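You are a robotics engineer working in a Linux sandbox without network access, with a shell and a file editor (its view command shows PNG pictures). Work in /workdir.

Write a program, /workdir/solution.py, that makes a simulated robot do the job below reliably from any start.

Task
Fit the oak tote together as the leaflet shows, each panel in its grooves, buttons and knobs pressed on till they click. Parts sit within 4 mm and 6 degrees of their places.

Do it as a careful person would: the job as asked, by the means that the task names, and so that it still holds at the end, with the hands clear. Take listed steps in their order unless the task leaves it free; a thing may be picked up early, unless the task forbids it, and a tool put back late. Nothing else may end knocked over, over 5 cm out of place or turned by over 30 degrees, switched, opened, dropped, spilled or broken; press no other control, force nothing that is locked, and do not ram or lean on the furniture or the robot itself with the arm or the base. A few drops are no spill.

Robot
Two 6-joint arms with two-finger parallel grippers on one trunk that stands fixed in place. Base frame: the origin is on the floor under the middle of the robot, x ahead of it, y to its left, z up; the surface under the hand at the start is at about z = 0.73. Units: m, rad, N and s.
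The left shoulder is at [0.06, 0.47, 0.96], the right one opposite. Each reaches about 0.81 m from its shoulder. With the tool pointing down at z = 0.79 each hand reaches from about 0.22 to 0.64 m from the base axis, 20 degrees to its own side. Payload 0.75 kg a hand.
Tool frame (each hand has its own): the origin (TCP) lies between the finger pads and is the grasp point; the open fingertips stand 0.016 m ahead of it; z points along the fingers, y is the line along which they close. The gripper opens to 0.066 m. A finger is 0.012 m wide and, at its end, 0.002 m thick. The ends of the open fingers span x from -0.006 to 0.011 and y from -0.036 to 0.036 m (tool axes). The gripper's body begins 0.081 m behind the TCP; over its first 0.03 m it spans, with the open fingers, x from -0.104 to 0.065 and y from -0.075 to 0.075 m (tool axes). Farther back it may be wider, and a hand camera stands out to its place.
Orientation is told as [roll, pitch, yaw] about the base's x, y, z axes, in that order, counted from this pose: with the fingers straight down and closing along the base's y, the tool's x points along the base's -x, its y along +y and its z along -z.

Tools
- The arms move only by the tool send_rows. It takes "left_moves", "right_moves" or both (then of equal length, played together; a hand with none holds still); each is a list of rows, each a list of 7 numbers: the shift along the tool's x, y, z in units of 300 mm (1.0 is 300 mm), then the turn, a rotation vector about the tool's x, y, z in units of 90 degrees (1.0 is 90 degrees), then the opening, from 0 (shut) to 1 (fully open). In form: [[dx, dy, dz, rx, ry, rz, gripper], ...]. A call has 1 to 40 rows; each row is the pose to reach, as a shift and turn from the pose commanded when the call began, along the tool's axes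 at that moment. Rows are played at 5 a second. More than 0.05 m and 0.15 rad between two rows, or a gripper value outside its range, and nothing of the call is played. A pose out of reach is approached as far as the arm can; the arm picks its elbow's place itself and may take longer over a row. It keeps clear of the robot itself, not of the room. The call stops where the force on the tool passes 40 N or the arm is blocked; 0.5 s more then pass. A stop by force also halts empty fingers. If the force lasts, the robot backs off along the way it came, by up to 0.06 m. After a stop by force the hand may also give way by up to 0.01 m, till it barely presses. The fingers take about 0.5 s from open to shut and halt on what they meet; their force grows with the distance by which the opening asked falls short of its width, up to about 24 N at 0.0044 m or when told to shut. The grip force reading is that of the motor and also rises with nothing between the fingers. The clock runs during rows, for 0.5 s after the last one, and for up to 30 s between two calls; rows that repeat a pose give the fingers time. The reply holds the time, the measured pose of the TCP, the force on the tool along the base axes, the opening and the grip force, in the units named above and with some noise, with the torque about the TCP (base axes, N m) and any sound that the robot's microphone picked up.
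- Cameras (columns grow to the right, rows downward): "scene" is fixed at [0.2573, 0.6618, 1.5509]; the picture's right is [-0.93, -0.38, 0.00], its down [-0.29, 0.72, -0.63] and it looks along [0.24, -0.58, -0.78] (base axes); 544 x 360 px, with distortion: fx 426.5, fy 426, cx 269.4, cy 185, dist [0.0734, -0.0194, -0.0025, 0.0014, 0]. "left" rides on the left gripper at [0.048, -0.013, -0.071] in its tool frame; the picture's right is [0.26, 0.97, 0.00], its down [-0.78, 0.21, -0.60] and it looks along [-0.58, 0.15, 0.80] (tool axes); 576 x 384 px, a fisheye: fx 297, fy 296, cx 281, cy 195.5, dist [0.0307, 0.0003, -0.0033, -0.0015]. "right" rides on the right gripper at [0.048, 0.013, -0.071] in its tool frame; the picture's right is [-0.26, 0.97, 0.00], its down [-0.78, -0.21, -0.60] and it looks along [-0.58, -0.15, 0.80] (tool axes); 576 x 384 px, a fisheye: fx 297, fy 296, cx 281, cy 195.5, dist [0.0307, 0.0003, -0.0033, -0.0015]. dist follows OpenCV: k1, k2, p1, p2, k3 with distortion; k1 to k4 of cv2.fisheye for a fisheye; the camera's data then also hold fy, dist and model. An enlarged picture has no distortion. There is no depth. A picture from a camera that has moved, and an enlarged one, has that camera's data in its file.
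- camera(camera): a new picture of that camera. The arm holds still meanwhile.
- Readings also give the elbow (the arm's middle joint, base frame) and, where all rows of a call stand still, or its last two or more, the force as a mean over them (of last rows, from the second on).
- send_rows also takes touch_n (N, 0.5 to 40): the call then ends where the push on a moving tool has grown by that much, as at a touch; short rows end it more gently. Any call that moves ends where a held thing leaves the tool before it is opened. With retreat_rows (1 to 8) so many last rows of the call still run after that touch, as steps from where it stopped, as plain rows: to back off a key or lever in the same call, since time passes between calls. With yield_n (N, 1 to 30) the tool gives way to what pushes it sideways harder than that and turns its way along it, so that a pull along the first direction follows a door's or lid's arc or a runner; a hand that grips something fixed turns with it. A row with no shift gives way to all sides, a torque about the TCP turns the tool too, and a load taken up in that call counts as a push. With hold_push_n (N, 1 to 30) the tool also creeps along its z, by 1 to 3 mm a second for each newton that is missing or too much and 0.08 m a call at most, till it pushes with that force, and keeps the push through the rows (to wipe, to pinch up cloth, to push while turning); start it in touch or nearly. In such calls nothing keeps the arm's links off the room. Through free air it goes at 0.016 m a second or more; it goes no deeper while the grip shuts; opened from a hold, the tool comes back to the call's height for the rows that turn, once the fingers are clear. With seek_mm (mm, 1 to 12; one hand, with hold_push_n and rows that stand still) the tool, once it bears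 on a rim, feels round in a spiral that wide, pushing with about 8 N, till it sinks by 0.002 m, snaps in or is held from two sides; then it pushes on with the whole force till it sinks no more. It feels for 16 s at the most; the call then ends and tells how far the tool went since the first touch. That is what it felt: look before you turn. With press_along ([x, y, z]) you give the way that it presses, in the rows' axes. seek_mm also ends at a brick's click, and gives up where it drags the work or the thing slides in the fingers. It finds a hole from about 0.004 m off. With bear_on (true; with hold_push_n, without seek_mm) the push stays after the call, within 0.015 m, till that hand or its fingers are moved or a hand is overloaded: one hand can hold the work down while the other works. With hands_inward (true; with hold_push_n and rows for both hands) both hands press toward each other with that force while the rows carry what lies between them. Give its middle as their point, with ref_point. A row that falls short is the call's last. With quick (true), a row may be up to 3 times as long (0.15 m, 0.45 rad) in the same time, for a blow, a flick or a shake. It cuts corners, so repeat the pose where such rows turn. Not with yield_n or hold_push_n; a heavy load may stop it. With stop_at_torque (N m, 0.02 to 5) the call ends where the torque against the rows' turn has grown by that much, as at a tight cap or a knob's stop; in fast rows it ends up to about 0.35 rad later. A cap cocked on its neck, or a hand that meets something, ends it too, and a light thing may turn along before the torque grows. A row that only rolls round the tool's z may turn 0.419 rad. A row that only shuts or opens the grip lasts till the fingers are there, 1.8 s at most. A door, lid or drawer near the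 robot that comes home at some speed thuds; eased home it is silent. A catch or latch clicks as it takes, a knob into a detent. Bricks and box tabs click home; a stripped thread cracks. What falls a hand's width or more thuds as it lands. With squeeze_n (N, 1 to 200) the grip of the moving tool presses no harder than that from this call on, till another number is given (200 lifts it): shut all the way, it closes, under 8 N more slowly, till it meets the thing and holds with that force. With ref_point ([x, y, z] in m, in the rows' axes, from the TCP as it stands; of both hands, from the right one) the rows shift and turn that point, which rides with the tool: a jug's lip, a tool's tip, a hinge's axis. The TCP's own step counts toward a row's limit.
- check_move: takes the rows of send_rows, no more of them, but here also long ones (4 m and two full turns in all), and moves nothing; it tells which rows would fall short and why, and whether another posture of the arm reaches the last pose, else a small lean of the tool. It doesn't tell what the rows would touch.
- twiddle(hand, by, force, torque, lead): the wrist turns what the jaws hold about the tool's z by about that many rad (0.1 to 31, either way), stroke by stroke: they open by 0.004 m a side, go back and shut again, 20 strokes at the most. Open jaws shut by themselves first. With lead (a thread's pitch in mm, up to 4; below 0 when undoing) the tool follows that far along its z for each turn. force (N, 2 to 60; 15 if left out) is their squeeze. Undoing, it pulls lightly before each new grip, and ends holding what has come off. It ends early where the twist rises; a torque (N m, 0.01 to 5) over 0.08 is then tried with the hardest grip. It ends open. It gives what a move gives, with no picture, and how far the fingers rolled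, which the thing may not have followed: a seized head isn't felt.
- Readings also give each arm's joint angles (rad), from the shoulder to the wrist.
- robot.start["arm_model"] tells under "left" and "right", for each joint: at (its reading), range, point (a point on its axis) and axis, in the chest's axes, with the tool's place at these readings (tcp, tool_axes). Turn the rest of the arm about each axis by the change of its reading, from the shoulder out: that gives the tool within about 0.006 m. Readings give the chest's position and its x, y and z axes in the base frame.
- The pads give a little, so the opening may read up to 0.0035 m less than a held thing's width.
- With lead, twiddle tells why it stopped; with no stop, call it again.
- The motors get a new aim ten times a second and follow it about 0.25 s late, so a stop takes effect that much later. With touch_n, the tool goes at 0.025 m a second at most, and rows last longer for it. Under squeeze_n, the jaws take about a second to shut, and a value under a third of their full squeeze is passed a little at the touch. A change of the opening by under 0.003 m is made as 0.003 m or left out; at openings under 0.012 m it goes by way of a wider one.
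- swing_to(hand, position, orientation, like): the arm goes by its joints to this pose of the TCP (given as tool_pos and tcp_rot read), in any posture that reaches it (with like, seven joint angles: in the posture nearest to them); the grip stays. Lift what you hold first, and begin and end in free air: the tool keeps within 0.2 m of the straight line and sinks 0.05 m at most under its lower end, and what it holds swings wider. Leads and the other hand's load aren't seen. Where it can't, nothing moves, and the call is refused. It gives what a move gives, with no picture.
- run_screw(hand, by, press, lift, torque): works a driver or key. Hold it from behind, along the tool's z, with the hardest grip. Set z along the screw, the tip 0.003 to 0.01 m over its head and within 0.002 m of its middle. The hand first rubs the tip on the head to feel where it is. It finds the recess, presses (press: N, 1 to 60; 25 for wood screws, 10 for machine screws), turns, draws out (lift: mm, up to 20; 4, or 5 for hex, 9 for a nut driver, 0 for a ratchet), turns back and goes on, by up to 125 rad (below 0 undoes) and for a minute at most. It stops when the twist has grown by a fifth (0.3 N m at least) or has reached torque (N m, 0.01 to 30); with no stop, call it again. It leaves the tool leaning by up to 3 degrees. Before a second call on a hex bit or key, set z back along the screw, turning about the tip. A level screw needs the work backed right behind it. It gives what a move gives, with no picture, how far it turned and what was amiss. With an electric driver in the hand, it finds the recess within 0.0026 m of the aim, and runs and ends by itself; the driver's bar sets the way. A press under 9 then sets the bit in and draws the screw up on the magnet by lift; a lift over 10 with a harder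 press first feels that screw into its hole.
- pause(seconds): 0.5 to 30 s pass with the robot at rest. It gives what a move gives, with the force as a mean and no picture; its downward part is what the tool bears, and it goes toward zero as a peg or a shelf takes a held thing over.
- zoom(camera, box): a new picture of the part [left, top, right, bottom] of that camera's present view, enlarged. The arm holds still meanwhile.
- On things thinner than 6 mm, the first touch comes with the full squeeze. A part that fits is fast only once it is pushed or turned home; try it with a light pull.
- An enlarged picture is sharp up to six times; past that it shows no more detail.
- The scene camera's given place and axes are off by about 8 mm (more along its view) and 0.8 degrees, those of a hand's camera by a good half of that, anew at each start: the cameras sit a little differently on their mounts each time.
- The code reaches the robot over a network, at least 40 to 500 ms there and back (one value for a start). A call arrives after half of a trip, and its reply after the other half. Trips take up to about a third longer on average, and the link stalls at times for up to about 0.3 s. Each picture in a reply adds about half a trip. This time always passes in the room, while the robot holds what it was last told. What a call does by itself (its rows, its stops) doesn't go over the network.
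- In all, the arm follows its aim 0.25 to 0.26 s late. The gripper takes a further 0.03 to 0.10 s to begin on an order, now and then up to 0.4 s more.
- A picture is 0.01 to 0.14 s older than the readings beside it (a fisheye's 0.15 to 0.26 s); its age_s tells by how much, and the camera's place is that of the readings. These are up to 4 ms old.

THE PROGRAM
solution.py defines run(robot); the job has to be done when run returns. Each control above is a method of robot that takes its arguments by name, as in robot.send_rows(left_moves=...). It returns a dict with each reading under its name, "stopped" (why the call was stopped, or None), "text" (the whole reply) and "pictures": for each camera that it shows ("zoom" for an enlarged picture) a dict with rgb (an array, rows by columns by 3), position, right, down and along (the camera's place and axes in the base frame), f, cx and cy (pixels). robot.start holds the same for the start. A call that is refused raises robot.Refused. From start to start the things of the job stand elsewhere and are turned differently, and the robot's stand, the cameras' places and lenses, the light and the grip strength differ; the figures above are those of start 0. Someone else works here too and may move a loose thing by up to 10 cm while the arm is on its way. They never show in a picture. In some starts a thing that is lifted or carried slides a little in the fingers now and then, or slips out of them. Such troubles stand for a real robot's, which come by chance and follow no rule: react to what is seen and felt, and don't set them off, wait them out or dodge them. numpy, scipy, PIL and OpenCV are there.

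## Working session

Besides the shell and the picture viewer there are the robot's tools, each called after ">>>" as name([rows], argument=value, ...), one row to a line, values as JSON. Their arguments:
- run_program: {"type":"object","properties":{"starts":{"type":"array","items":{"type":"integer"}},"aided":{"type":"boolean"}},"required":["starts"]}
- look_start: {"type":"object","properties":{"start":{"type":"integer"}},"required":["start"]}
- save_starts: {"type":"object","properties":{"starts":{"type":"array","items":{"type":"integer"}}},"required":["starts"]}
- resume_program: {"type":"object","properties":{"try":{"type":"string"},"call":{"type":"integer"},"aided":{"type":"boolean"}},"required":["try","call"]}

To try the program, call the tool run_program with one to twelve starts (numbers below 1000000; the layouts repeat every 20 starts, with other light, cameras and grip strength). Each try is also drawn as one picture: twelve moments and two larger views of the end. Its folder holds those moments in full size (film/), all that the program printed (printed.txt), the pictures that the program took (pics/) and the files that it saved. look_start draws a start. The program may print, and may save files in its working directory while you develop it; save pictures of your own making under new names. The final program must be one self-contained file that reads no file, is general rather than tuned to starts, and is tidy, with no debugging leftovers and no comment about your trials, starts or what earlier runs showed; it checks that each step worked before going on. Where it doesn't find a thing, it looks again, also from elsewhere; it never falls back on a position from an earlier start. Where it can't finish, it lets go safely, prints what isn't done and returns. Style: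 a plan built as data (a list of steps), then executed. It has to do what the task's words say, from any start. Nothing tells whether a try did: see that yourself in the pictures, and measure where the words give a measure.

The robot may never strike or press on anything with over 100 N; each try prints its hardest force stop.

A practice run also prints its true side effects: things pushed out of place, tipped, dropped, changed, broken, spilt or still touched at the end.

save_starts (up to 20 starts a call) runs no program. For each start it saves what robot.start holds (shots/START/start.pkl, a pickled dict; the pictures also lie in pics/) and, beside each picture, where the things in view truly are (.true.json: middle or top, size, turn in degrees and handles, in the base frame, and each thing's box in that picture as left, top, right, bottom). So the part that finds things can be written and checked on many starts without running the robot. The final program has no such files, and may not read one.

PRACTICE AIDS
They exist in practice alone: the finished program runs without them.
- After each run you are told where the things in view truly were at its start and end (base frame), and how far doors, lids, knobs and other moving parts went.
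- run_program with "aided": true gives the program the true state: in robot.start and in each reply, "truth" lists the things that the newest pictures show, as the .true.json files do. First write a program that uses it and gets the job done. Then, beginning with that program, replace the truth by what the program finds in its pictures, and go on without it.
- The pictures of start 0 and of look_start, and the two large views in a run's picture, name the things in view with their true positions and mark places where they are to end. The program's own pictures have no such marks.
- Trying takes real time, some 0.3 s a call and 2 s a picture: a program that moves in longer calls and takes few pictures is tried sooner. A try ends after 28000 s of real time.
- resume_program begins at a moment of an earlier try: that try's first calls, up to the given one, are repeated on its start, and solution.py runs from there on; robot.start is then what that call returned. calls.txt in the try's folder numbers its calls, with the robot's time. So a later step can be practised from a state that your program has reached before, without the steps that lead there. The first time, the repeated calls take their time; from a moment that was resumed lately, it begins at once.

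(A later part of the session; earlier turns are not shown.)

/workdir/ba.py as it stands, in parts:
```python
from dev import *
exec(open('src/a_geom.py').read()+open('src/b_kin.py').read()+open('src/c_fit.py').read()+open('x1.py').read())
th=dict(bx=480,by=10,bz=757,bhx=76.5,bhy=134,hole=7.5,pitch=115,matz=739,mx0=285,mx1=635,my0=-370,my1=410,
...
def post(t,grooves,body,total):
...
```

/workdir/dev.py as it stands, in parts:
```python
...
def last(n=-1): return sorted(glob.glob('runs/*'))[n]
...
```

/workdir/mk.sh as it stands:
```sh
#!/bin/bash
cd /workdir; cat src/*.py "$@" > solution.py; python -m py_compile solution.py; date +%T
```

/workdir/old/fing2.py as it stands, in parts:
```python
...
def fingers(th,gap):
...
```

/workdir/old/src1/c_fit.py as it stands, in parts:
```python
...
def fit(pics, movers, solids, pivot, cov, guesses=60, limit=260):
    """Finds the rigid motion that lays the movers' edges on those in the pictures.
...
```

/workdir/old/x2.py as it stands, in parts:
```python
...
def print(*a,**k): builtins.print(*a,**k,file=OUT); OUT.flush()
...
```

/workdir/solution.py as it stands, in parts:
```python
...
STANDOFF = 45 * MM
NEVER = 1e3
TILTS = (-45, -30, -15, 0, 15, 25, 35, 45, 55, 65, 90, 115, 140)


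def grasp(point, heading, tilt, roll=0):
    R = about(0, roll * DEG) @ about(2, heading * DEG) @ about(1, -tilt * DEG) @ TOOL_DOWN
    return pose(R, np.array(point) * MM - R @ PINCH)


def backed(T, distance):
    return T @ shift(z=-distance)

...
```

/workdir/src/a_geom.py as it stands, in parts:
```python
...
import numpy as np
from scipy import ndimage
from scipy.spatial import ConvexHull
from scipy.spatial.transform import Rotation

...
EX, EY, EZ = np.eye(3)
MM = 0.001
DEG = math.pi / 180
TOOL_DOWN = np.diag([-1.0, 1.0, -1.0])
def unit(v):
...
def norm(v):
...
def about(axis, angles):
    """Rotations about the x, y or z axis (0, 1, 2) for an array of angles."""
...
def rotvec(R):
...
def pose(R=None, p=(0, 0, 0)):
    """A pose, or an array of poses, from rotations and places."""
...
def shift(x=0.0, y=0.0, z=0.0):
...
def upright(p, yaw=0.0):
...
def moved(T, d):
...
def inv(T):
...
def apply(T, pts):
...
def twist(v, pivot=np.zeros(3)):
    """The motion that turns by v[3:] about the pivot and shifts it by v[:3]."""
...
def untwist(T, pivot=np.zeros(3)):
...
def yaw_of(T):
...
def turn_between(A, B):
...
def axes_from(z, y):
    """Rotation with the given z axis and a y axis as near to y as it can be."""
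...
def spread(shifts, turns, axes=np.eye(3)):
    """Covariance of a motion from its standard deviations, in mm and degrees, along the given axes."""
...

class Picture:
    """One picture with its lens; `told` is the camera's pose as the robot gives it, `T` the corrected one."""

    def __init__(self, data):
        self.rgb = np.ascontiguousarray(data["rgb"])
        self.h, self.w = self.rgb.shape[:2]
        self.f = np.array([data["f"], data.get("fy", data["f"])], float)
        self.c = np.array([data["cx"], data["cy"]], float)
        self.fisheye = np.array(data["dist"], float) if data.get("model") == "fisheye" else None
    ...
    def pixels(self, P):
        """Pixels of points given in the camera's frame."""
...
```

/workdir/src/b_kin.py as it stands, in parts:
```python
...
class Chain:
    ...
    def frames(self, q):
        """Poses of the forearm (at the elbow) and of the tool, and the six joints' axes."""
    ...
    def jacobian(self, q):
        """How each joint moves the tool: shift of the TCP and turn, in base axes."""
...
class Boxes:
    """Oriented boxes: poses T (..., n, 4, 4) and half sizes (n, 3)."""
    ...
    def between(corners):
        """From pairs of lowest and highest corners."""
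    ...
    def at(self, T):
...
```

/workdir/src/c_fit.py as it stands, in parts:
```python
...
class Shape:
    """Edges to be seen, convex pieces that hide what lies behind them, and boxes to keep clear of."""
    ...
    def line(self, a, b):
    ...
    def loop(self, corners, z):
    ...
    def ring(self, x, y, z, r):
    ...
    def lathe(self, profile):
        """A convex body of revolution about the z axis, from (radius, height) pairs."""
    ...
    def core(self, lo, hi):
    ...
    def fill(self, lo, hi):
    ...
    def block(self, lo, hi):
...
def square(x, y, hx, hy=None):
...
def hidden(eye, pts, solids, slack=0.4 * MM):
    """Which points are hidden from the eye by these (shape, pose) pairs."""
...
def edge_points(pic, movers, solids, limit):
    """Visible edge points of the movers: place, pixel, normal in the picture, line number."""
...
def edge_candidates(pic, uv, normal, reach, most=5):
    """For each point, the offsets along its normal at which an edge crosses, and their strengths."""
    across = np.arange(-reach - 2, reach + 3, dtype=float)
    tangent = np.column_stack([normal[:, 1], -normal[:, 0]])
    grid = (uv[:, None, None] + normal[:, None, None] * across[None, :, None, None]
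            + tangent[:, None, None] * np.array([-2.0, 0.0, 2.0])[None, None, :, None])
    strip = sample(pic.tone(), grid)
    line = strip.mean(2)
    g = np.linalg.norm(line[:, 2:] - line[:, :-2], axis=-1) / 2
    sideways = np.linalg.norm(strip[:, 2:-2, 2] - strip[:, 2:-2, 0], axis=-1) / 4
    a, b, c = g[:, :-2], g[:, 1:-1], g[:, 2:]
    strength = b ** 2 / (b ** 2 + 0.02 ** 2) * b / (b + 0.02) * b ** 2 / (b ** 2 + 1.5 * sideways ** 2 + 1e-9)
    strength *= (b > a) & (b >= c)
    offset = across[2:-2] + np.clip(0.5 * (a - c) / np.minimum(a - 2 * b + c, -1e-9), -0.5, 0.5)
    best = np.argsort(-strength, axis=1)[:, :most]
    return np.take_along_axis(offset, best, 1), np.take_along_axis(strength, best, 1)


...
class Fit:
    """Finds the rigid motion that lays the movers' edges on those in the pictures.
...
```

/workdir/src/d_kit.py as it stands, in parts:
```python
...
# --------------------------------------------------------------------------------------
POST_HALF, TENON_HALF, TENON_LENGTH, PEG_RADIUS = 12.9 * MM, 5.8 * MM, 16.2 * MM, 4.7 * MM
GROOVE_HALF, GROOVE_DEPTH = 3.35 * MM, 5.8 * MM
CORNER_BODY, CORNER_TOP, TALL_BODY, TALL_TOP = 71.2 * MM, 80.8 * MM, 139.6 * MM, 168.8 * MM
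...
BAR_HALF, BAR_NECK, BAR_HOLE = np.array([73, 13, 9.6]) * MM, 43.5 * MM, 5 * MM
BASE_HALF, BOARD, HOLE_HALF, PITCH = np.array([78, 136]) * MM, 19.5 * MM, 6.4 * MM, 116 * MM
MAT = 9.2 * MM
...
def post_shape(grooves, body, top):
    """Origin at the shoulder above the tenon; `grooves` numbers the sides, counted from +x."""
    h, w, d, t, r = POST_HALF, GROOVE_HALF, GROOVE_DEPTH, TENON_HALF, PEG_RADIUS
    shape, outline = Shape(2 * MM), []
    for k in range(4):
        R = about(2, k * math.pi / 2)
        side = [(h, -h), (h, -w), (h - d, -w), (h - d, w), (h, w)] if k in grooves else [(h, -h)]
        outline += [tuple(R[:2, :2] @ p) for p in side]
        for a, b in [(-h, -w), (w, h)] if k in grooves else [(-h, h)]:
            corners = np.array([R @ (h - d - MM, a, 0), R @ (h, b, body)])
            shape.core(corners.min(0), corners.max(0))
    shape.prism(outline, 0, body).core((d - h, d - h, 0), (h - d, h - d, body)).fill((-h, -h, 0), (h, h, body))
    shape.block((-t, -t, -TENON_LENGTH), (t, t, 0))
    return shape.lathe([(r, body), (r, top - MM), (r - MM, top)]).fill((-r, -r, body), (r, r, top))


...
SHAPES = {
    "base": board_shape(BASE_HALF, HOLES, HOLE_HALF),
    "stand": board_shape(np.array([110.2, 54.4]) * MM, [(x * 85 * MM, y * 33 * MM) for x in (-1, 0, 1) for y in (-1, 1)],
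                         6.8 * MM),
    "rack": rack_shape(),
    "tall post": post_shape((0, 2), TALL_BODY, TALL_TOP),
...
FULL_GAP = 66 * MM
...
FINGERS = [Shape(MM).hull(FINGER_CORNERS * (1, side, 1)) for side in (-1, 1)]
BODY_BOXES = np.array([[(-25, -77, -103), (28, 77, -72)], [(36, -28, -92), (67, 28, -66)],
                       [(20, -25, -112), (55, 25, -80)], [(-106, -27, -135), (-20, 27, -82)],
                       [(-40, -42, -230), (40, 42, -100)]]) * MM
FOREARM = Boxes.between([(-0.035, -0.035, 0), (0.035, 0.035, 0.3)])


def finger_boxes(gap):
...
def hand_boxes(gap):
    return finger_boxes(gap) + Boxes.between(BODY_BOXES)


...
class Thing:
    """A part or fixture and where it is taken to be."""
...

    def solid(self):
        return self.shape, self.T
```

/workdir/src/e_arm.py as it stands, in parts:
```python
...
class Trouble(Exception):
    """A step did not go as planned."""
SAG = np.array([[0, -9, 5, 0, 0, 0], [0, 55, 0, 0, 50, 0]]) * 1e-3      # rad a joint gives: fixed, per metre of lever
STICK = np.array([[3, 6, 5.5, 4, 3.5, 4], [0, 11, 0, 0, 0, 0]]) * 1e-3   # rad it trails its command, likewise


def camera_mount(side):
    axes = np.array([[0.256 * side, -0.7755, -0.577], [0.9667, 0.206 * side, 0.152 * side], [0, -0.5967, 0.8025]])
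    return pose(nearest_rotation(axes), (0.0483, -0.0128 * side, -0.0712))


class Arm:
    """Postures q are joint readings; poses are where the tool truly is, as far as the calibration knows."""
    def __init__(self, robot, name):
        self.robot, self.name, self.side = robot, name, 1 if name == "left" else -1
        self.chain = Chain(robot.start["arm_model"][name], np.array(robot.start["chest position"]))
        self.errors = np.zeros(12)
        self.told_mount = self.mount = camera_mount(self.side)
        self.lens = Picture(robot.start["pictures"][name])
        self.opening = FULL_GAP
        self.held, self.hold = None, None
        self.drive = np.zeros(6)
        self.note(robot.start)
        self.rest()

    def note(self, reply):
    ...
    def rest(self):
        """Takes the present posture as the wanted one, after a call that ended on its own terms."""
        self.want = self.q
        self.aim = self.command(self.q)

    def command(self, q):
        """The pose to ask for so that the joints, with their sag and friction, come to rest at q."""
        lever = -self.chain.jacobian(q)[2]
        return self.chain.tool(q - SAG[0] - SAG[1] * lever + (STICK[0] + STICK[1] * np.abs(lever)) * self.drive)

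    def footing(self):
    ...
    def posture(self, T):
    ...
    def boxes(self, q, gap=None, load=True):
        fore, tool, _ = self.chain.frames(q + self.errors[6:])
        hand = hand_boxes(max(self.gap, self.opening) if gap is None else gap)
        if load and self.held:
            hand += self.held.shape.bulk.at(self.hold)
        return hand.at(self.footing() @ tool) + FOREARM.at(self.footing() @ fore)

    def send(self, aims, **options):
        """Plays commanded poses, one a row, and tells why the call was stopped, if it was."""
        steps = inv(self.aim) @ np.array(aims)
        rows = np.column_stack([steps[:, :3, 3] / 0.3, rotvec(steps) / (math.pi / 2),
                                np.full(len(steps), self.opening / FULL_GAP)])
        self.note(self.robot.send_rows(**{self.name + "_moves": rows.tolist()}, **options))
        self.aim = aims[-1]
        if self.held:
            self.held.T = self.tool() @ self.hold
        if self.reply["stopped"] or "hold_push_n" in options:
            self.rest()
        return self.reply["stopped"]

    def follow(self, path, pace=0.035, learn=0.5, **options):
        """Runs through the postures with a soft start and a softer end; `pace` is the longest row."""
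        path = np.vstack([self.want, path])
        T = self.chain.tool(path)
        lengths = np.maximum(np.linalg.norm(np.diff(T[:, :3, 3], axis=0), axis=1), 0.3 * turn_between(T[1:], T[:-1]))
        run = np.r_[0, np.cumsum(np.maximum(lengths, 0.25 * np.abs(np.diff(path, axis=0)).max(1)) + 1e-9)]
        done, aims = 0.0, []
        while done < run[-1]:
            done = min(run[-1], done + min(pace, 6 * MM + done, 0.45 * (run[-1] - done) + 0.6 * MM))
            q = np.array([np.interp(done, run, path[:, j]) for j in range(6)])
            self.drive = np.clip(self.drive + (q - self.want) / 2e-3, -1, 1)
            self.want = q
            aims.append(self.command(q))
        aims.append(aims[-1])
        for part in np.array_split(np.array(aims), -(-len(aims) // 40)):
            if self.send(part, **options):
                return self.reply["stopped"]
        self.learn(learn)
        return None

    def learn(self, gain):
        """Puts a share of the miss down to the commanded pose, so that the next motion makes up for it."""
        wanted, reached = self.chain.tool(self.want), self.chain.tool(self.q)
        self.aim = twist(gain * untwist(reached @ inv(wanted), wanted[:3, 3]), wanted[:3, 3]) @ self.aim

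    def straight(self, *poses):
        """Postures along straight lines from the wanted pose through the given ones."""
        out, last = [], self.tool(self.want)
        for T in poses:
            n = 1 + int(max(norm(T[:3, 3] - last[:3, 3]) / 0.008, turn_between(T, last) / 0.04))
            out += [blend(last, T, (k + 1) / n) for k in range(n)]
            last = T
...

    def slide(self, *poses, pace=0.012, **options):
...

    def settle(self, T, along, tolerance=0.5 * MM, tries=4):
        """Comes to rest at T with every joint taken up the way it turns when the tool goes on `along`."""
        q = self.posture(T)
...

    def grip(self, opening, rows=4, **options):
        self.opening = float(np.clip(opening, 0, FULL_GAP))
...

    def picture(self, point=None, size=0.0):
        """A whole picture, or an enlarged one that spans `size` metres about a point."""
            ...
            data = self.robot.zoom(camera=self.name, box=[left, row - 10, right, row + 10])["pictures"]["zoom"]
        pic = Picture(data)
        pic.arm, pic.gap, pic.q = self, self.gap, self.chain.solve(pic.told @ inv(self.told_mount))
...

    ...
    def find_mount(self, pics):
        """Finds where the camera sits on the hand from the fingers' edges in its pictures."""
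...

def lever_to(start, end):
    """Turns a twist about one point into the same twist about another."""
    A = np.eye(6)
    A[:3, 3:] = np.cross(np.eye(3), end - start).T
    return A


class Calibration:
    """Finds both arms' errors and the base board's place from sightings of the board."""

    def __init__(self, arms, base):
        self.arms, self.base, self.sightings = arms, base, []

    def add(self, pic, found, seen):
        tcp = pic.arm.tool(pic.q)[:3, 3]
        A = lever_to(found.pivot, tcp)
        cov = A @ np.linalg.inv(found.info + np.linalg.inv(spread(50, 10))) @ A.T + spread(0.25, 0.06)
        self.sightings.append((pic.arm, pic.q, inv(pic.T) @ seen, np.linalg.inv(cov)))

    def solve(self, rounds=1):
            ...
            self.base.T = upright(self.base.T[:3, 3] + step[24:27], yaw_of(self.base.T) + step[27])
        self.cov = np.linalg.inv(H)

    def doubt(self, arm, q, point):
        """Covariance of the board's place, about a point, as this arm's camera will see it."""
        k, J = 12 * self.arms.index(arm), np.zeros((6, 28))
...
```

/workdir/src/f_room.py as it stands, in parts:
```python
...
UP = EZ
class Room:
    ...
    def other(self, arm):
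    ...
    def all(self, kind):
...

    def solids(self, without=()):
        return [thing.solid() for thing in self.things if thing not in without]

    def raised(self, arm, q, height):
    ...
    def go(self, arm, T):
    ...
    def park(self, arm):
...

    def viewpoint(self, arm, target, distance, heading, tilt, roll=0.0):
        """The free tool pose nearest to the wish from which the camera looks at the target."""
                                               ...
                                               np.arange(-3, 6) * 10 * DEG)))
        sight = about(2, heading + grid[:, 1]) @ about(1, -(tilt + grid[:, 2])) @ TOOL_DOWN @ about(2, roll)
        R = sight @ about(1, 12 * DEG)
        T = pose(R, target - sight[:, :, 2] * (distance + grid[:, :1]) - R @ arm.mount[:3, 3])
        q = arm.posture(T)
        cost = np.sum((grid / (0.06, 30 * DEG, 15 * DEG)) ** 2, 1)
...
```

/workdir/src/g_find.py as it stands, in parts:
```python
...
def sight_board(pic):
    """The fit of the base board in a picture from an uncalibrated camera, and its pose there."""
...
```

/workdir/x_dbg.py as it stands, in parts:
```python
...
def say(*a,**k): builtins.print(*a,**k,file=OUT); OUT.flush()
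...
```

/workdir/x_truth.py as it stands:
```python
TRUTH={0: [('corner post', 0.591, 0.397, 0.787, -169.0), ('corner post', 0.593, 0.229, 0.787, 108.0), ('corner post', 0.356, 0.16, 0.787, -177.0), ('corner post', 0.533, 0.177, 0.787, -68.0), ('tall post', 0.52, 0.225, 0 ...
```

```bash
cd /workdir; python - <<'EOF'
import re
s=open('src/e_arm.py').read()
s=s.replace("""        self.drive = np.zeros(6)
        self.note(robot.start)""","""        self.note(robot.start)""")
s=s.replace("""        self.want = self.q
        self.aim = self.command(self.q)
""","""        self.want, self.drive, self.trim = self.q, np.zeros(6), np.zeros(6)
        self.aim = self.command(self.q)
""")
s=s.replace("""        return self.chain.tool(q - SAG[0] - SAG[1] * lever + (STICK[0] + STICK[1] * np.abs(lever)) * self.drive)""",
"""        stick = STICK[0] + STICK[1] * np.abs(lever)
        return self.chain.tool(q + self.trim - SAG[0] - SAG[1] * lever + stick * self.drive)""")
a=s.index("    def learn(self, gain):"); b=s.index("    def straight(")
s=s[:a]+s[b:]
s=s.replace("        self.learn(learn)\n","        self.trim += learn * (self.want - self.q)\n")
a=s.index("    def settle("); b=s.index("    def grip(")
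s=s[:a]+s[b:]
open('src/e_arm.py','w').write(s)
EOF
cat > x_e2.py <<'EOF'
def run(robot):
    room=Room(robot); rng=np.random.default_rng(0); LOG=[]
    np.set_printoptions(precision=2)
    room.furniture=Boxes.between([[(.2,-1,0),(1.2,1,.86)],[(.72,-1,0),(1.2,1,1.1)]])
    osend=Arm.send
    def send(s,aims,**k):
        r=osend(s,aims,**k); LOG.append((s.name,s.chain.solve(s.aim),s.q,s.reply[s.name+'_contact_force'],s.reply[s.name+'_wrist_torque'],s.chain.jacobian(s.q))); return r
    Arm.send=send
    for arm,x,y,az,t in[(room.arms[0],.42,.13,-45,25),(room.arms[0],.53,.02,-45,45),(room.arms[1],.42,.0,-90,30),(room.arms[1],.48,.11,0,25)]:
        room.park(room.other(arm)); s=arm.side
        T=pose(about(2,az*s*DEG)@about(1,-t*DEG)@TOOL_DOWN,(x,y*s,.93)); tip=apply(inv(T),T[:3,3]-UP*.05)
        room.go(arm,T); u=unit((T[:3,3]-arm.chain.shoulder)*(1,1,0)); v=np.cross(UP,u)
        def err(P):
            tool=arm.tool(); p=apply(tool,tip); J=(lever_to(tool[:3,3],p)@arm.chain.jacobian(arm.q))[:3,:3]
            return np.linalg.solve(J,apply(P,tip)-p),J
        def lat(P):
            dq,J=err(P); e=J@dq; e=e-J[:,1]*e[2]/J[2,1]; return np.array([e@u,e@v,(J@dq)[2]])*1e3
        for variant in(1,2,3,1,2,3):
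            P=moved(T,rng.uniform(-6,6,3)*MM); arm.slide(moved(P,UP*.015)); arm.slide(P,pace=.003); tr=[]
            for k in range(10):
                e=lat(P); tr.append(f'{e[0]:.1f},{e[1]:.1f}')
                if max(abs(e[0])/.5,abs(e[1])/.3)<1: break
                dq,J=err(P)
                if variant==1:
                    q=arm.posture(P); hi=arm.posture(moved(P,UP*.012)); driven=np.abs(q-hi)>5e-3; aims=[]
                    need=np.r_[dq,0,0,0]; arm.trim+=need*(.8 if k<1 else .5)
                    d=np.where(driven,np.sign(q-hi),np.sign(need)*(np.abs(need)>.5e-3))
                    for i,h in enumerate([1,1,.75,.5,.3,.12,0,0]):
                        arm.drive=d*np.where(driven&(i<2),-1,1); aims.append(arm.command(q+(hi-q)*h))
                    arm.send(aims); arm.want=q
                else:
                    need=np.r_[dq[0],0,dq[2],0,0,0]; on=np.abs(need)>[.5e-3,1,1.2e-3,1,1,1]
                    if k==0: ramp=np.zeros(6); last=np.zeros(6)
                    d=np.sign(need)*on; ramp=np.where(d==last,ramp+(.25 if variant==2 else .12),0); last=d
                    if variant==2: arm.drive=d*(.7+ramp); n=2
                    else: arm.drive=d*(.6+ramp); n=int(np.clip(np.abs(e[:2]).max()*10,3,15))
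                    arm.want=arm.q+need*on*(1 if variant==2 else .3); arm.send([arm.command(arm.want)]*n)
            e0=lat(P); dq,J=err(P); arm.drive=np.array([0,1.,0,0,0,0]); q=arm.q.copy(); aims=[]
            for d in(1.5,3,4.5,6,6): aims.append(arm.command(q+np.array([0,-d*MM/J[2,1],0,0,0,0])))
            arm.send(aims); arm.want=arm.q
            say(variant,len(tr),' '.join(tr),'| z',round(e0[2],1),'plunge',lat(P)-e0,'rot',rotvec(arm.tool()@inv(P))/DEG)
        say()
    pickle.dump(LOG,open('log.pkl','wb'))
EOF
./mk.sh x_dbg.py x_e2.py
```

```text
00:13:06
```

>>> run_program(starts=[0])

```text
start 0: the program ran to its end; ended at 441 s after 192 calls; force stops 0; side effects: none; picture: runs/014_start0/film.png
truly, at the start (base frame, m): corner post middle [0.591, 0.397, 0.787], turned -169.0 degrees; corner post middle [0.593, 0.229, 0.787], turned 108.0 degrees; corner post middle [0.356, 0.16, 0.787], turned -177.0 degrees; corner post middle [0.533, 0.177, 0.787], turned -68.0 degrees; tall post middle [0.52, 0.225, 0.835], turned -90.0 degrees; tall post middle [0.52, 0.291, 0.835], turned -90.0 degrees; ply panel middle [0.335, -0.23, 0.778], turned -90.0 degrees; ply panel middle [0.381, -0.23, 0.778], turned -90.0 degrees; ply panel middle [0.427, -0.23, 0.778], turned -90.0 degrees; ply panel middle [0.473, -0.23, 0.778], turned -90.0 degrees; ply panel middle [0.519, -0.23, 0.778], turned -90.0 degrees; ply panel middle [0.565, -0.23, 0.778], turned -90.0 degrees; carrying bar middle [0.307, -0.034, 0.749], turned 59.0 degrees; red button middle [0.274, 0.323, 0.746], turned -153.0 degrees; red button middle [0.631, 0.167, 0.748], turned -100.0 degrees; red button middle [0.379, 0.342, 0.748], turned -111.0 degrees
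truly, at the end (base frame, m): corner post middle [0.591, 0.397, 0.787], turned -169.0 degrees; corner post middle [0.593, 0.229, 0.787], turned 108.0 degrees; corner post middle [0.356, 0.16, 0.787], turned -177.0 degrees; corner post middle [0.533, 0.177, 0.787], turned -68.0 degrees; tall post middle [0.52, 0.225, 0.835], turned -90.0 degrees; tall post middle [0.52, 0.291, 0.835], turned -90.0 degrees; ply panel middle [0.335, -0.23, 0.778], turned -90.0 degrees; ply panel middle [0.381, -0.23, 0.778], turned -90.0 degrees; ply panel middle [0.427, -0.23, 0.778], turned -90.0 degrees; ply panel middle [0.473, -0.23, 0.778], turned -90.0 degrees; ply panel middle [0.519, -0.23, 0.778], turned -90.0 degrees; ply panel middle [0.565, -0.23, 0.778], turned -90.0 degrees; carrying bar middle [0.307, -0.034, 0.749], turned 59.0 degrees; red button middle [0.274, 0.323, 0.746], turned -153.0 degrees; red button middle [0.631, 0.167, 0.748], turned -100.0 degrees; red button middle [0.379, 0.342, 0.748], turned -111.0 degrees
```

```bash
cd /workdir; cat runs/014*/out.txt | cut -c1-400; python - <<'EOF'
from dev import *
L=pickle.load(open(last()+'/log.pkl','rb'))
for nm in('left','right'):
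    D=np.array([c-q for n,c,q,f,t,J in L if n==nm]); tau=np.array([J.T@np.r_[f,t] for n,c,q,f,t,J in L if n==nm]); lev=np.array([J[2] for n,c,q,f,t,J in L if n==nm])
    for j in range(6):
        A=np.c_[D[:,j],np.ones(len(D)),lev[:,j]]; x=np.linalg.lstsq(A,tau[:,j],rcond=None)[0]; print(nm,j,x,(A@x-tau[:,j]).std(),tau[:,j].std(),D[:,j].std()*1e3)
EOF
```

```text
1 1 -0.3,0.2 | z -2.0 plunge [-0.36  0.43  5.4 ] rot [ 0.14  0.29 -0.03]
2 3 -2.1,-0.7 -0.9,0.4 -0.2,0.2 | z 0.3 plunge [-1.09  0.63  5.8 ] rot [ 0.3   0.3  -0.26]
3 1 -0.3,-0.1 | z -1.0 plunge [-0.64 -0.59  5.8 ] rot [0.06 0.21 0.32]
1 10 -0.6,-1.6 -0.6,3.2 -0.6,-0.2 -1.1,-0.3 2.0,0.7 -1.2,-1.5 0.6,2.8 0.4,-1.2 0.6,0.3 -0.9,-1.4 | z 0.2 plunge [ 0.04 -0.35  7.19] rot [0.65 0.51 0.01]
2 6 -0.3,1.4 0.2,1.5 -0.4,-0.4 0.6,-0.3 0.8,0.8 0.3,0.1 | z -2.6 plunge [0.49 0.95 7.1 ] rot [ 0.32  0.68 -0.56]
3 3 -0.6,-1.2 -0.5,-0.1 -0.0,-0.1 | z -0.9 plunge [-0.53  0.47  4.9 ] rot [ 0.08  0.52 -0.35]

1 10 -0.8,1.4 1.4,-2.6 0.7,0.7 -1.4,-1.7 0.5,2.2 -0.8,-3.0 -0.3,1.3 0.2,-0.8 -0.7,1.1 0.3,-0.5 | z -1.4 plunge [0.83 0.95 5.7 ] rot [ 0.39  0.62 -0.25]
2 2 0.5,-0.6 0.3,-0.2 | z -1.9 plunge [0.44 0.3  3.7 ] rot [-0.27  0.13  0.2 ]
3 1 -0.1,0.0 | z -1.4 plunge [-0.96 -0.21  4.1 ] rot [ 0.11 -0.   -0.24]
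1 1 -0.2,0.3 | z -5.0 plunge [-0.28 -0.4   2.8 ] rot [-0.21 -0.32  0.1 ]
2 7 -0.8,2.4 -0.8,-2.8 -0.3,-2.6 0.9,-1.6 0.8,-1.9 -0.2,-0.9 -0.1,0.0 | z -1.9 plunge [ 0.51 -0.03  4.7 ] rot [-0.1   0.13  0.32]
3 10 -0.9,-2.0 -0.7,-1.3 -0.6,-0.5 -0.3,0.5 0.2,0.5 0.2,0.5 0.2,0.5 0.2,0.5 0.3,0.4 -0.5,-0.6 | z -2.0 plunge [-0.12  0.13  4.9 ] rot [-0.2  -0.09  0.63]

1 10 0.6,0.1 -1.1,-2.4 -0.3,3.9 -0.2,-1.8 0.4,0.7 -1.0,-0.9 0.1,-1.0 0.5,0.4 0.1,-0.6 -0.6,0.6 | z 0.0 plunge [-0.34  0.01  3.8 ] rot [-0.2   0.2  -0.62]
2 9 0.4,0.9 0.2,0.4 -0.4,0.3 0.6,-0.1 0.7,-0.1 0.6,-0.1 -0.8,-0.2 0.7,0.0 0.3,-0.1 | z -1.7 plunge [ 0.2  -0.09  2.  ] rot [ 0.2   0.1  -0.22]
3 10 0.5,0.2 -0.4,0.3 -0.3,1.3 -0.3,1.1 -0.4,1.2 0.0,0.6 0.2,0.5 0.2,0.3 0.1,-1.0 0.1,-1.1 | z 0.7 plunge [-0.85  0.23  5.  ] rot [-0.09 -0.1   0.18]
1 7 -0.6,-0.3 1.2,0.3 0.1,-1.5 -0.7,-0.1 -0.7,-1.5 -0.0,1.7 0.5,0.1 | z -0.3 plunge [ 1.72 -0.76  7.69] rot [-0.66  0.95  0.26]
2 4 1.3,-1.2 0.6,-1.1 0.4,-1.2 0.2,0.3 | z -1.3 plunge [-0.52  0.06  3.9 ] rot [-0.03 -0.15 -0.07]
3 3 0.5,1.6 0.5,0.7 0.1,-0.0 | z -1.1 plunge [-0.47 -0.26  3.1 ] rot [-0.03  0.25 -0.13]

1 6 -1.3,2.0 0.3,-3.4 -0.6,-0.3 -0.1,-0.8 0.6,0.2 -0.2,0.2 | z 0.4 plunge [-0.33  0.22  5.  ] rot [-0.26  0.08 -0.52]
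2 3 -1.2,0.6 -0.3,0.4 0.0,0.3 | z 0.3 plunge [0.03 0.7  4.7 ] rot [-0.36 -0.1   0.12]
3 6 0.3,1.4 0.6,1.1 0.5,1.0 0.8,1.0 0.9,0.2 0.5,0.1 | z -3.8 plunge [-0.15  0.45  3.6 ] rot [-0.   -0.44 -0.17]
1 7 -0.1,0.8 0.4,-1.1 -0.1,1.5 0.6,-0.9 -0.7,0.3 -0.2,-0.4 0.4,-0.3 | z -0.3 plunge [ 0.22 -0.08  6.49] rot [-0.57  0.65 -0.38]
2 2 1.0,-0.6 0.1,-0.3 | z -0.2 plunge [0.13 0.05 5.1 ] rot [-0.47  0.02 -0.1 ]
3 10 -0.7,2.6 1.3,1.1 1.3,0.6 0.9,-0.8 0.2,-0.8 -0.0,-0.9 -0.1,-0.8 0.1,-0.8 0.2,-0.7 0.3,-0.7 | z -1.9 plunge [ 0.74 -0.5   5.9 ] rot [-0.16  0.02  0.27]

left 0 [-40.9592  -0.0708   0.    ] 0.3219989135284502 0.3324983618828966 2.02388349567383
left 1 [-136.9235   -0.1977    3.882 ] 0.8128067244595092 1.6413375866511837 10.872006072585888
left 2 [-179.8466   -5.5296  -12.5401] 1.0665302458016945 1.518166786230055 6.037380334078881
left 3 [ 2.7188  0.0122 -9.1074] 0.05821008853149248 0.06042916467680112 3.974893889733359
left 4 [21.1901 -0.5281 -4.4211] 0.6564556958767804 0.6672171635419918 4.521649929349099
left 5 [-5.2815 -0.0105 -0.    ] 0.040925684839748754 0.04861800085906 4.969251071216685
right 0 [-56.9214  -0.0243   0.    ] 0.4499077168522413 0.4813085345594071 3.004138766490318
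right 1 [-121.1295   -0.9444    2.6585] 0.8432301489790417 1.4719807314129538 9.959817798654683
right 2 [-112.1313   -4.6075  -10.4594] 1.3780602252390215 1.526105994852512 5.736493061158756
right 3 [11.9783 -0.0055 -0.4498] 0.17544661704340075 0.18004302682329787 4.858567886265398
right 4 [-52.9299  -0.8868 -12.2528] 0.8507667674771939 0.8804215237544591 4.015454395528936
right 5 [ 3.4174 -0.0018 -0.    ] 0.041353908407029245 0.04410345324191667 4.485490554247639
```

```bash
cd /workdir; python - <<'EOF'
s=open('src/c_fit.py').read()
s=s.replace("""    a, b, c = g[:, :-2], g[:, 1:-1], g[:, 2:]
    strength = b ** 2 / (b ** 2 + 0.02 ** 2) * b / (b + 0.02) * b ** 2 / (b ** 2 + 1.5 * sideways ** 2 + 1e-9)
    strength *= (b > a) & (b >= c)
""","""    slope = g * np.exp(line[:, 1:-1, 0])
    a, b, c, g = slope[:, :-2], slope[:, 1:-1], slope[:, 2:], g[:, 1:-1]
    strength = g ** 2 / (g ** 2 + 0.02 ** 2) * g / (g + 0.02) * g ** 2 / (g ** 2 + 1.5 * sideways ** 2 + 1e-9)
    strength *= (b > a) & (b >= c)
""")
s+='''

class Belief:
    """A joint Gaussian over named small motions about one pivot, narrowed picture by picture."""

    def __init__(self, pivot, priors):
        self.pivot, self.names = pivot, list(priors)
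        self.mean, self.cov = np.zeros(6 * len(priors)), block_diag(*priors.values())

    def sum_of(self, names):
        return np.kron([[float(name in names) for name in self.names]], np.eye(6))

    def motion(self, *names):
        return twist(self.sum_of(names) @ self.mean, self.pivot)

    def doubt(self, *names):
        return self.sum_of(names) @ self.cov @ self.sum_of(names).T

    def observe(self, pic, movers, names, solids, least=0.3):
        """Fits the movers, which the named motions together displace, and takes a good fit in."""
        now = self.motion(*names)
        movers = [(shape, now @ T) for shape, T in movers]
        middle = np.mean([apply(T, shape.extent.mean(0)) for shape, T in movers], 0)
        blur = spread((0.1, 0.1, 0.8), 0.15, axes_from(middle - pic.T[:3, 3], pic.T[:3, 1]))
        before = self.doubt(*names) + carried(blur, middle, self.pivot)
        found = Fit([pic], movers, solids, self.pivot, before)
        if found.score > least and found.support > 3:
            gain = self.cov @ self.sum_of(names).T @ np.linalg.inv(before)
            self.mean = self.mean + gain @ found.twist
            self.cov = self.cov + gain @ (found.cov - before) @ gain.T
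        return found
'''
open('src/c_fit.py','w').write(s)

s=open('src/a_geom.py').read()
s=s.replace("from scipy import ndimage\n","from scipy import ndimage\nfrom scipy.linalg import block_diag\n")
s=s.replace('''class Picture:''','''def lever_to(start, end):
    """Turns a twist about one point into the same twist about another."""
    A = np.eye(6)
    A[:3, 3:] = np.cross(np.eye(3), end - start).T
    return A


def carried(cov, start, end):
    """The covariance of a twist about one point, told about another."""
    A = lever_to(start, end)
    return A @ cov @ A.T


class Picture:''')
open('src/a_geom.py','w').write(s)

s=open('src/d_kit.py').read()
s=s.replace("19.5 * MM, 6.4 * MM, 116 * MM","19.5 * MM, 6.75 * MM, 116 * MM")
s=s.replace("12.9 * MM, 5.8 * MM, 16.2 * MM","12.85 * MM, 5.9 * MM, 16.2 * MM")
s=s.replace("""    shape.block((-t, -t, -TENON_LENGTH), (t, t, 0))
    return shape.lathe([(r, body), (r, top - MM), (r - MM, top)]).fill((-r, -r, body), (r, r, top))""",
"""    for corner in square(0, 0, t):
        shape.line((*corner, 1.3 * MM - TENON_LENGTH), (*corner, 0))
    shape.loop(square(0, 0, t), 0).loop(square(0, 0, t - 0.5 * MM), 0.5 * MM - TENON_LENGTH)
    shape.core((0.5 * MM - t, 0.5 * MM - t, -TENON_LENGTH), (t - 0.5 * MM, t - 0.5 * MM, 0))
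    shape.fill((-t, -t, -TENON_LENGTH), (t, t, 0)).fill((-r, -r, body), (r, r, top)).ring(0, 0, top, r - 1.2 * MM)
    return shape.lathe([(r, body), (r, top - 1.2 * MM), (r - 1.2 * MM, top)])""")
s=s.replace('''FOREARM = Boxes.between([(-0.035, -0.035, 0), (0.035, 0.035, 0.3)])
''','''FOREARM = Shape(MM).block((-0.035, -0.035, 0), (0.035, 0.035, 0.3))
BODY = Shape(MM)
for lowest, highest in BODY_BOXES:
    BODY.core(lowest, highest).fill(lowest, highest)
''')
s=s.replace("finger_boxes(gap) + Boxes.between(BODY_BOXES)","finger_boxes(gap) + BODY.bulk")
s=s.replace('''    def solid(self):''','''    def corners(self):
        return apply(self.T, self.shape.extent)

    def solid(self):''')
open('src/d_kit.py','w').write(s)

s=open('src/e_arm.py').read()
a=s.index("def lever_to("); b=s.index("class Calibration")
s=s[:a]+s[b:]
s=s.replace("FOREARM.at(self.footing() @ fore)","FOREARM.bulk.at(self.footing() @ fore)")
s=s.replace('''    def send(self''','''    def solids(self, q):
        """The hand and forearm, as things that hide others."""
        fore, tool, _ = self.chain.frames(q + self.errors[6:])
        fore, tool = self.footing() @ fore, self.footing() @ tool
        return [(BODY, tool), (FOREARM, fore)] + [(FINGERS[k], tool @ shift(y=(k - 0.5) * self.gap)) for k in (0, 1)]

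    def send(self''')
s=s.replace('''    def grip(self''','''    def steps_to(self, T, point):
        """Joint steps that bring a point of the tool to its place at T, without and with the turn, and the rates."""
        tool = self.tool()
        here = apply(tool, point)
        J = lever_to(tool[:3, 3], here) @ self.chain.jacobian(self.q + self.errors[6:])
        miss = np.r_[apply(T, point) - here, rotvec(T @ inv(tool))]
        return np.r_[np.linalg.solve(J[:3, :3], miss[:3]), 0, 0, 0], np.linalg.solve(J, miss), J

    def edge_in(self, T, point, tolerance, turn):
        """Works the joints against their friction till the shoulder alone would lower a point of the tool to its
        place at T. `tolerance` is a matrix that scales a level miss to the miss allowed."""
        push, ramp = np.zeros(6), np.zeros(6)
        for attempt in range(16):
            step, full, J = self.steps_to(T, point)
            rates = J[:2, [0, 2]] - np.outer(J[:2, 1], J[2, [0, 2]]) / J[2, 1]
            misses = tolerance @ rates * step[[0, 2]] / (1 + (attempt / 12) ** 2)
            height = -step[1] * J[2, 1] - step[2] * J[2, 2]
            turned = turn_between(T, self.tool()) > turn * (1 + attempt / 5)
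            if not turned and norm(misses.sum(1)) < 1 and 0.6 * MM < height < 4 * MM:
                return
            step = full if turned else step
            step[1] += HOVER / J[2, 1]
            size = np.linalg.norm(misses, axis=0)
            on = np.r_[size[0] > 0.5, not 0.9 * MM < height < 3.6 * MM, size[1] > 0.5, np.abs(step[3:]) > 0.4 * turn]
            ramp = np.where(np.sign(step) * on == push, ramp + 0.25, 0)
            push = np.sign(step) * on
            self.drive, self.want = push * (0.7 + ramp), self.q + step * on
            if self.send([self.command(self.want)] * 2):
                return

    def plunge(self, T, point, depth):
        """Lowers a point of the tool by the shoulder alone, gently; tells how far below its place at T it got."""
        start, rate = self.q, self.steps_to(T, point)[2][2, 1]
        sunk = lambda: apply(T, point)[2] - apply(self.tool(), point)[2]
        way, self.drive = depth - sunk(), np.eye(6)[1]
        for extra in (0, 3 * MM, 6 * MM):
            shares = (1, 1) if extra else (0.25, 0.5, 0.75, 1, 1)
            if self.send([self.command(start - self.drive * s * (way + extra) / rate) for s in shares]):
                break
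            if sunk() > depth - MM:
                break
        self.want = self.q
        return sunk()

    def grip(self''')
s=s.replace('''STICK = ''','''HOVER = 2.2 * MM
STICK = ''') if False else s
s=s.replace('''def camera_mount(side):''','''HOVER = 2.2 * MM


def camera_mount(side):''').replace("likewise\n\n\nHOVER","likewise\nHOVER")
a=s.index("    def picture("); b=s.index("        pic = Picture(data)")
s=s[:a]+'''    def picture(self, points=None, margin=0.01):
        """A whole picture, or an enlarged one that takes in the points with a margin about them."""
        if points is None:
            data = self.robot.camera(camera=self.name)["pictures"][self.name]
        else:
            P = apply(inv(self.tool() @ self.mount), np.reshape(points, (-1, 3)))
            depth = np.maximum(P[:, 2:], 0.5 * np.linalg.norm(P, axis=1, keepdims=True))
            lo, hi = ((P[:, :2] - margin) / depth).min(0), ((P[:, :2] + margin) / depth).max(0)
            (u, v), half = (lo + hi) / 2, min((hi - lo).max() / 2, 1.1)
            ends = self.lens.pixels([[u - half, v, 1], [u + half, v, 1]])
            left = int(np.clip(ends[0, 0], 0, self.lens.w - 100))
            right = int(np.clip(ends[1, 0], left + 100, self.lens.w))
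            row = int(np.clip(ends[:, 1].mean(), 12, self.lens.h - 12))
            data = self.robot.zoom(camera=self.name, box=[left, row - 10, right, row + 10])["pictures"]["zoom"]
'''+s[b:]
s=s.replace("""        A = lever_to(found.pivot, tcp)
        cov = A @ np.linalg.inv(found.info + np.linalg.inv(spread(50, 10))) @ A.T + spread(0.25, 0.06)""",
"""        cov = carried(np.linalg.inv(found.info + np.linalg.inv(spread(50, 10))), found.pivot, tcp) + spread(0.25, 0.06)""")
a=s.index("\n    def doubt(self, arm, q, point)")
s=s[:a].replace("        self.cov = np.linalg.inv(H)\n","")
open('src/e_arm.py','w').write(s)

s=open('src/f_room.py').read()
s=s.replace('''    def solids(self, without=()):
        return [thing.solid() for thing in self.things if thing not in without]
''','''    def solids(self, arm, without=()):
        """All that may hide something from this arm's camera, but for its own fingers."""
        other = self.other(arm)
        return [thing.solid() for thing in self.things if thing not in without] + other.solids(other.q)
''')
s=s.replace('''    def viewpoint(''','''    def make_way(self, arm, poses):
        """Sends the other arm home if it stands near where this one is going."""
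        other = self.other(arm)
        if arm.boxes(arm.posture(np.array(poses))).gap(other.boxes(other.q), 0.06).min() < 0.05:
            self.park(other)

    def watch(self, arm, points, poses):
        """Puts this arm's camera where it sees the points from another side than the working hand, which will
        pass through `poses`. Tells whether there is such a place."""
        worker, target = self.other(arm), np.mean(points, 0)
        grid = np.array(list(itertools.product((0.17, 0.22, 0.28, 0.35, 0.43), np.arange(-12, 12) * 15 * DEG,
                                               np.arange(25, 80, 10) * DEG)))
        T = np.concatenate([arm.tool(arm.want)[None], looking(arm, target, *grid.T)])
        q, cameras = arm.posture(T), T @ arm.mount
        rays = target - cameras[:, :3, 3]
        length, rays = np.linalg.norm(rays, axis=1), unit(rays)
        apart = unit(rays[:, :2]) @ unit((target - (worker.tool() @ worker.mount)[:3, 3])[:2])
        cost = 3 * apart ** 2 + (length / 0.25) ** 2 + 4 * (rays[:, 2] + 0.55) ** 2
        cost += 0.1 * np.sum((q - arm.want) ** 2, 1) + 0.7 * (np.arange(len(T)) > 0)
        cost[(arm.chain.room(q) < 0.08) | (np.sum(rays * cameras[:, :3, 2], 1) < 0.93)] = NEVER
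        order = np.argsort(cost)[:min(150, (cost < NEVER).sum())]
        passing = worker.boxes(worker.posture(np.array(poses)), FULL_GAP)
        obstacles = self.obstacles(arm) + Boxes(passing.T.reshape(-1, 4, 4), np.tile(passing.half, (len(poses), 1)))
        solids, best = self.solids(arm), (NEVER, None)
        for k in order[arm.boxes(q[order]).gap(obstacles) > 0.028] if len(order) else ():
            if cost[k] < best[0]:
                best = min(best, (cost[k] + 6 * hidden(cameras[k, :3, 3], np.array(points), solids).mean(), k))
        if best[1]:
            self.go(arm, T[best[1]])
        return best[1] is not None

    def viewpoint(''')
s=s.replace('''        sight = about(2, heading + grid[:, 1]) @ about(1, -(tilt + grid[:, 2])) @ TOOL_DOWN @ about(2, roll)
        R = sight @ about(1, 12 * DEG)
        T = pose(R, target - sight[:, :, 2] * (distance + grid[:, :1]) - R @ arm.mount[:3, 3])
''','''        T = looking(arm, target, *(grid + (distance, heading, tilt)).T, roll)
''')
s=s.replace('''UP = EZ

''','''UP = EZ
NEVER = 1e3


def looking(arm, target, distance, heading, tilt, roll=0.0):
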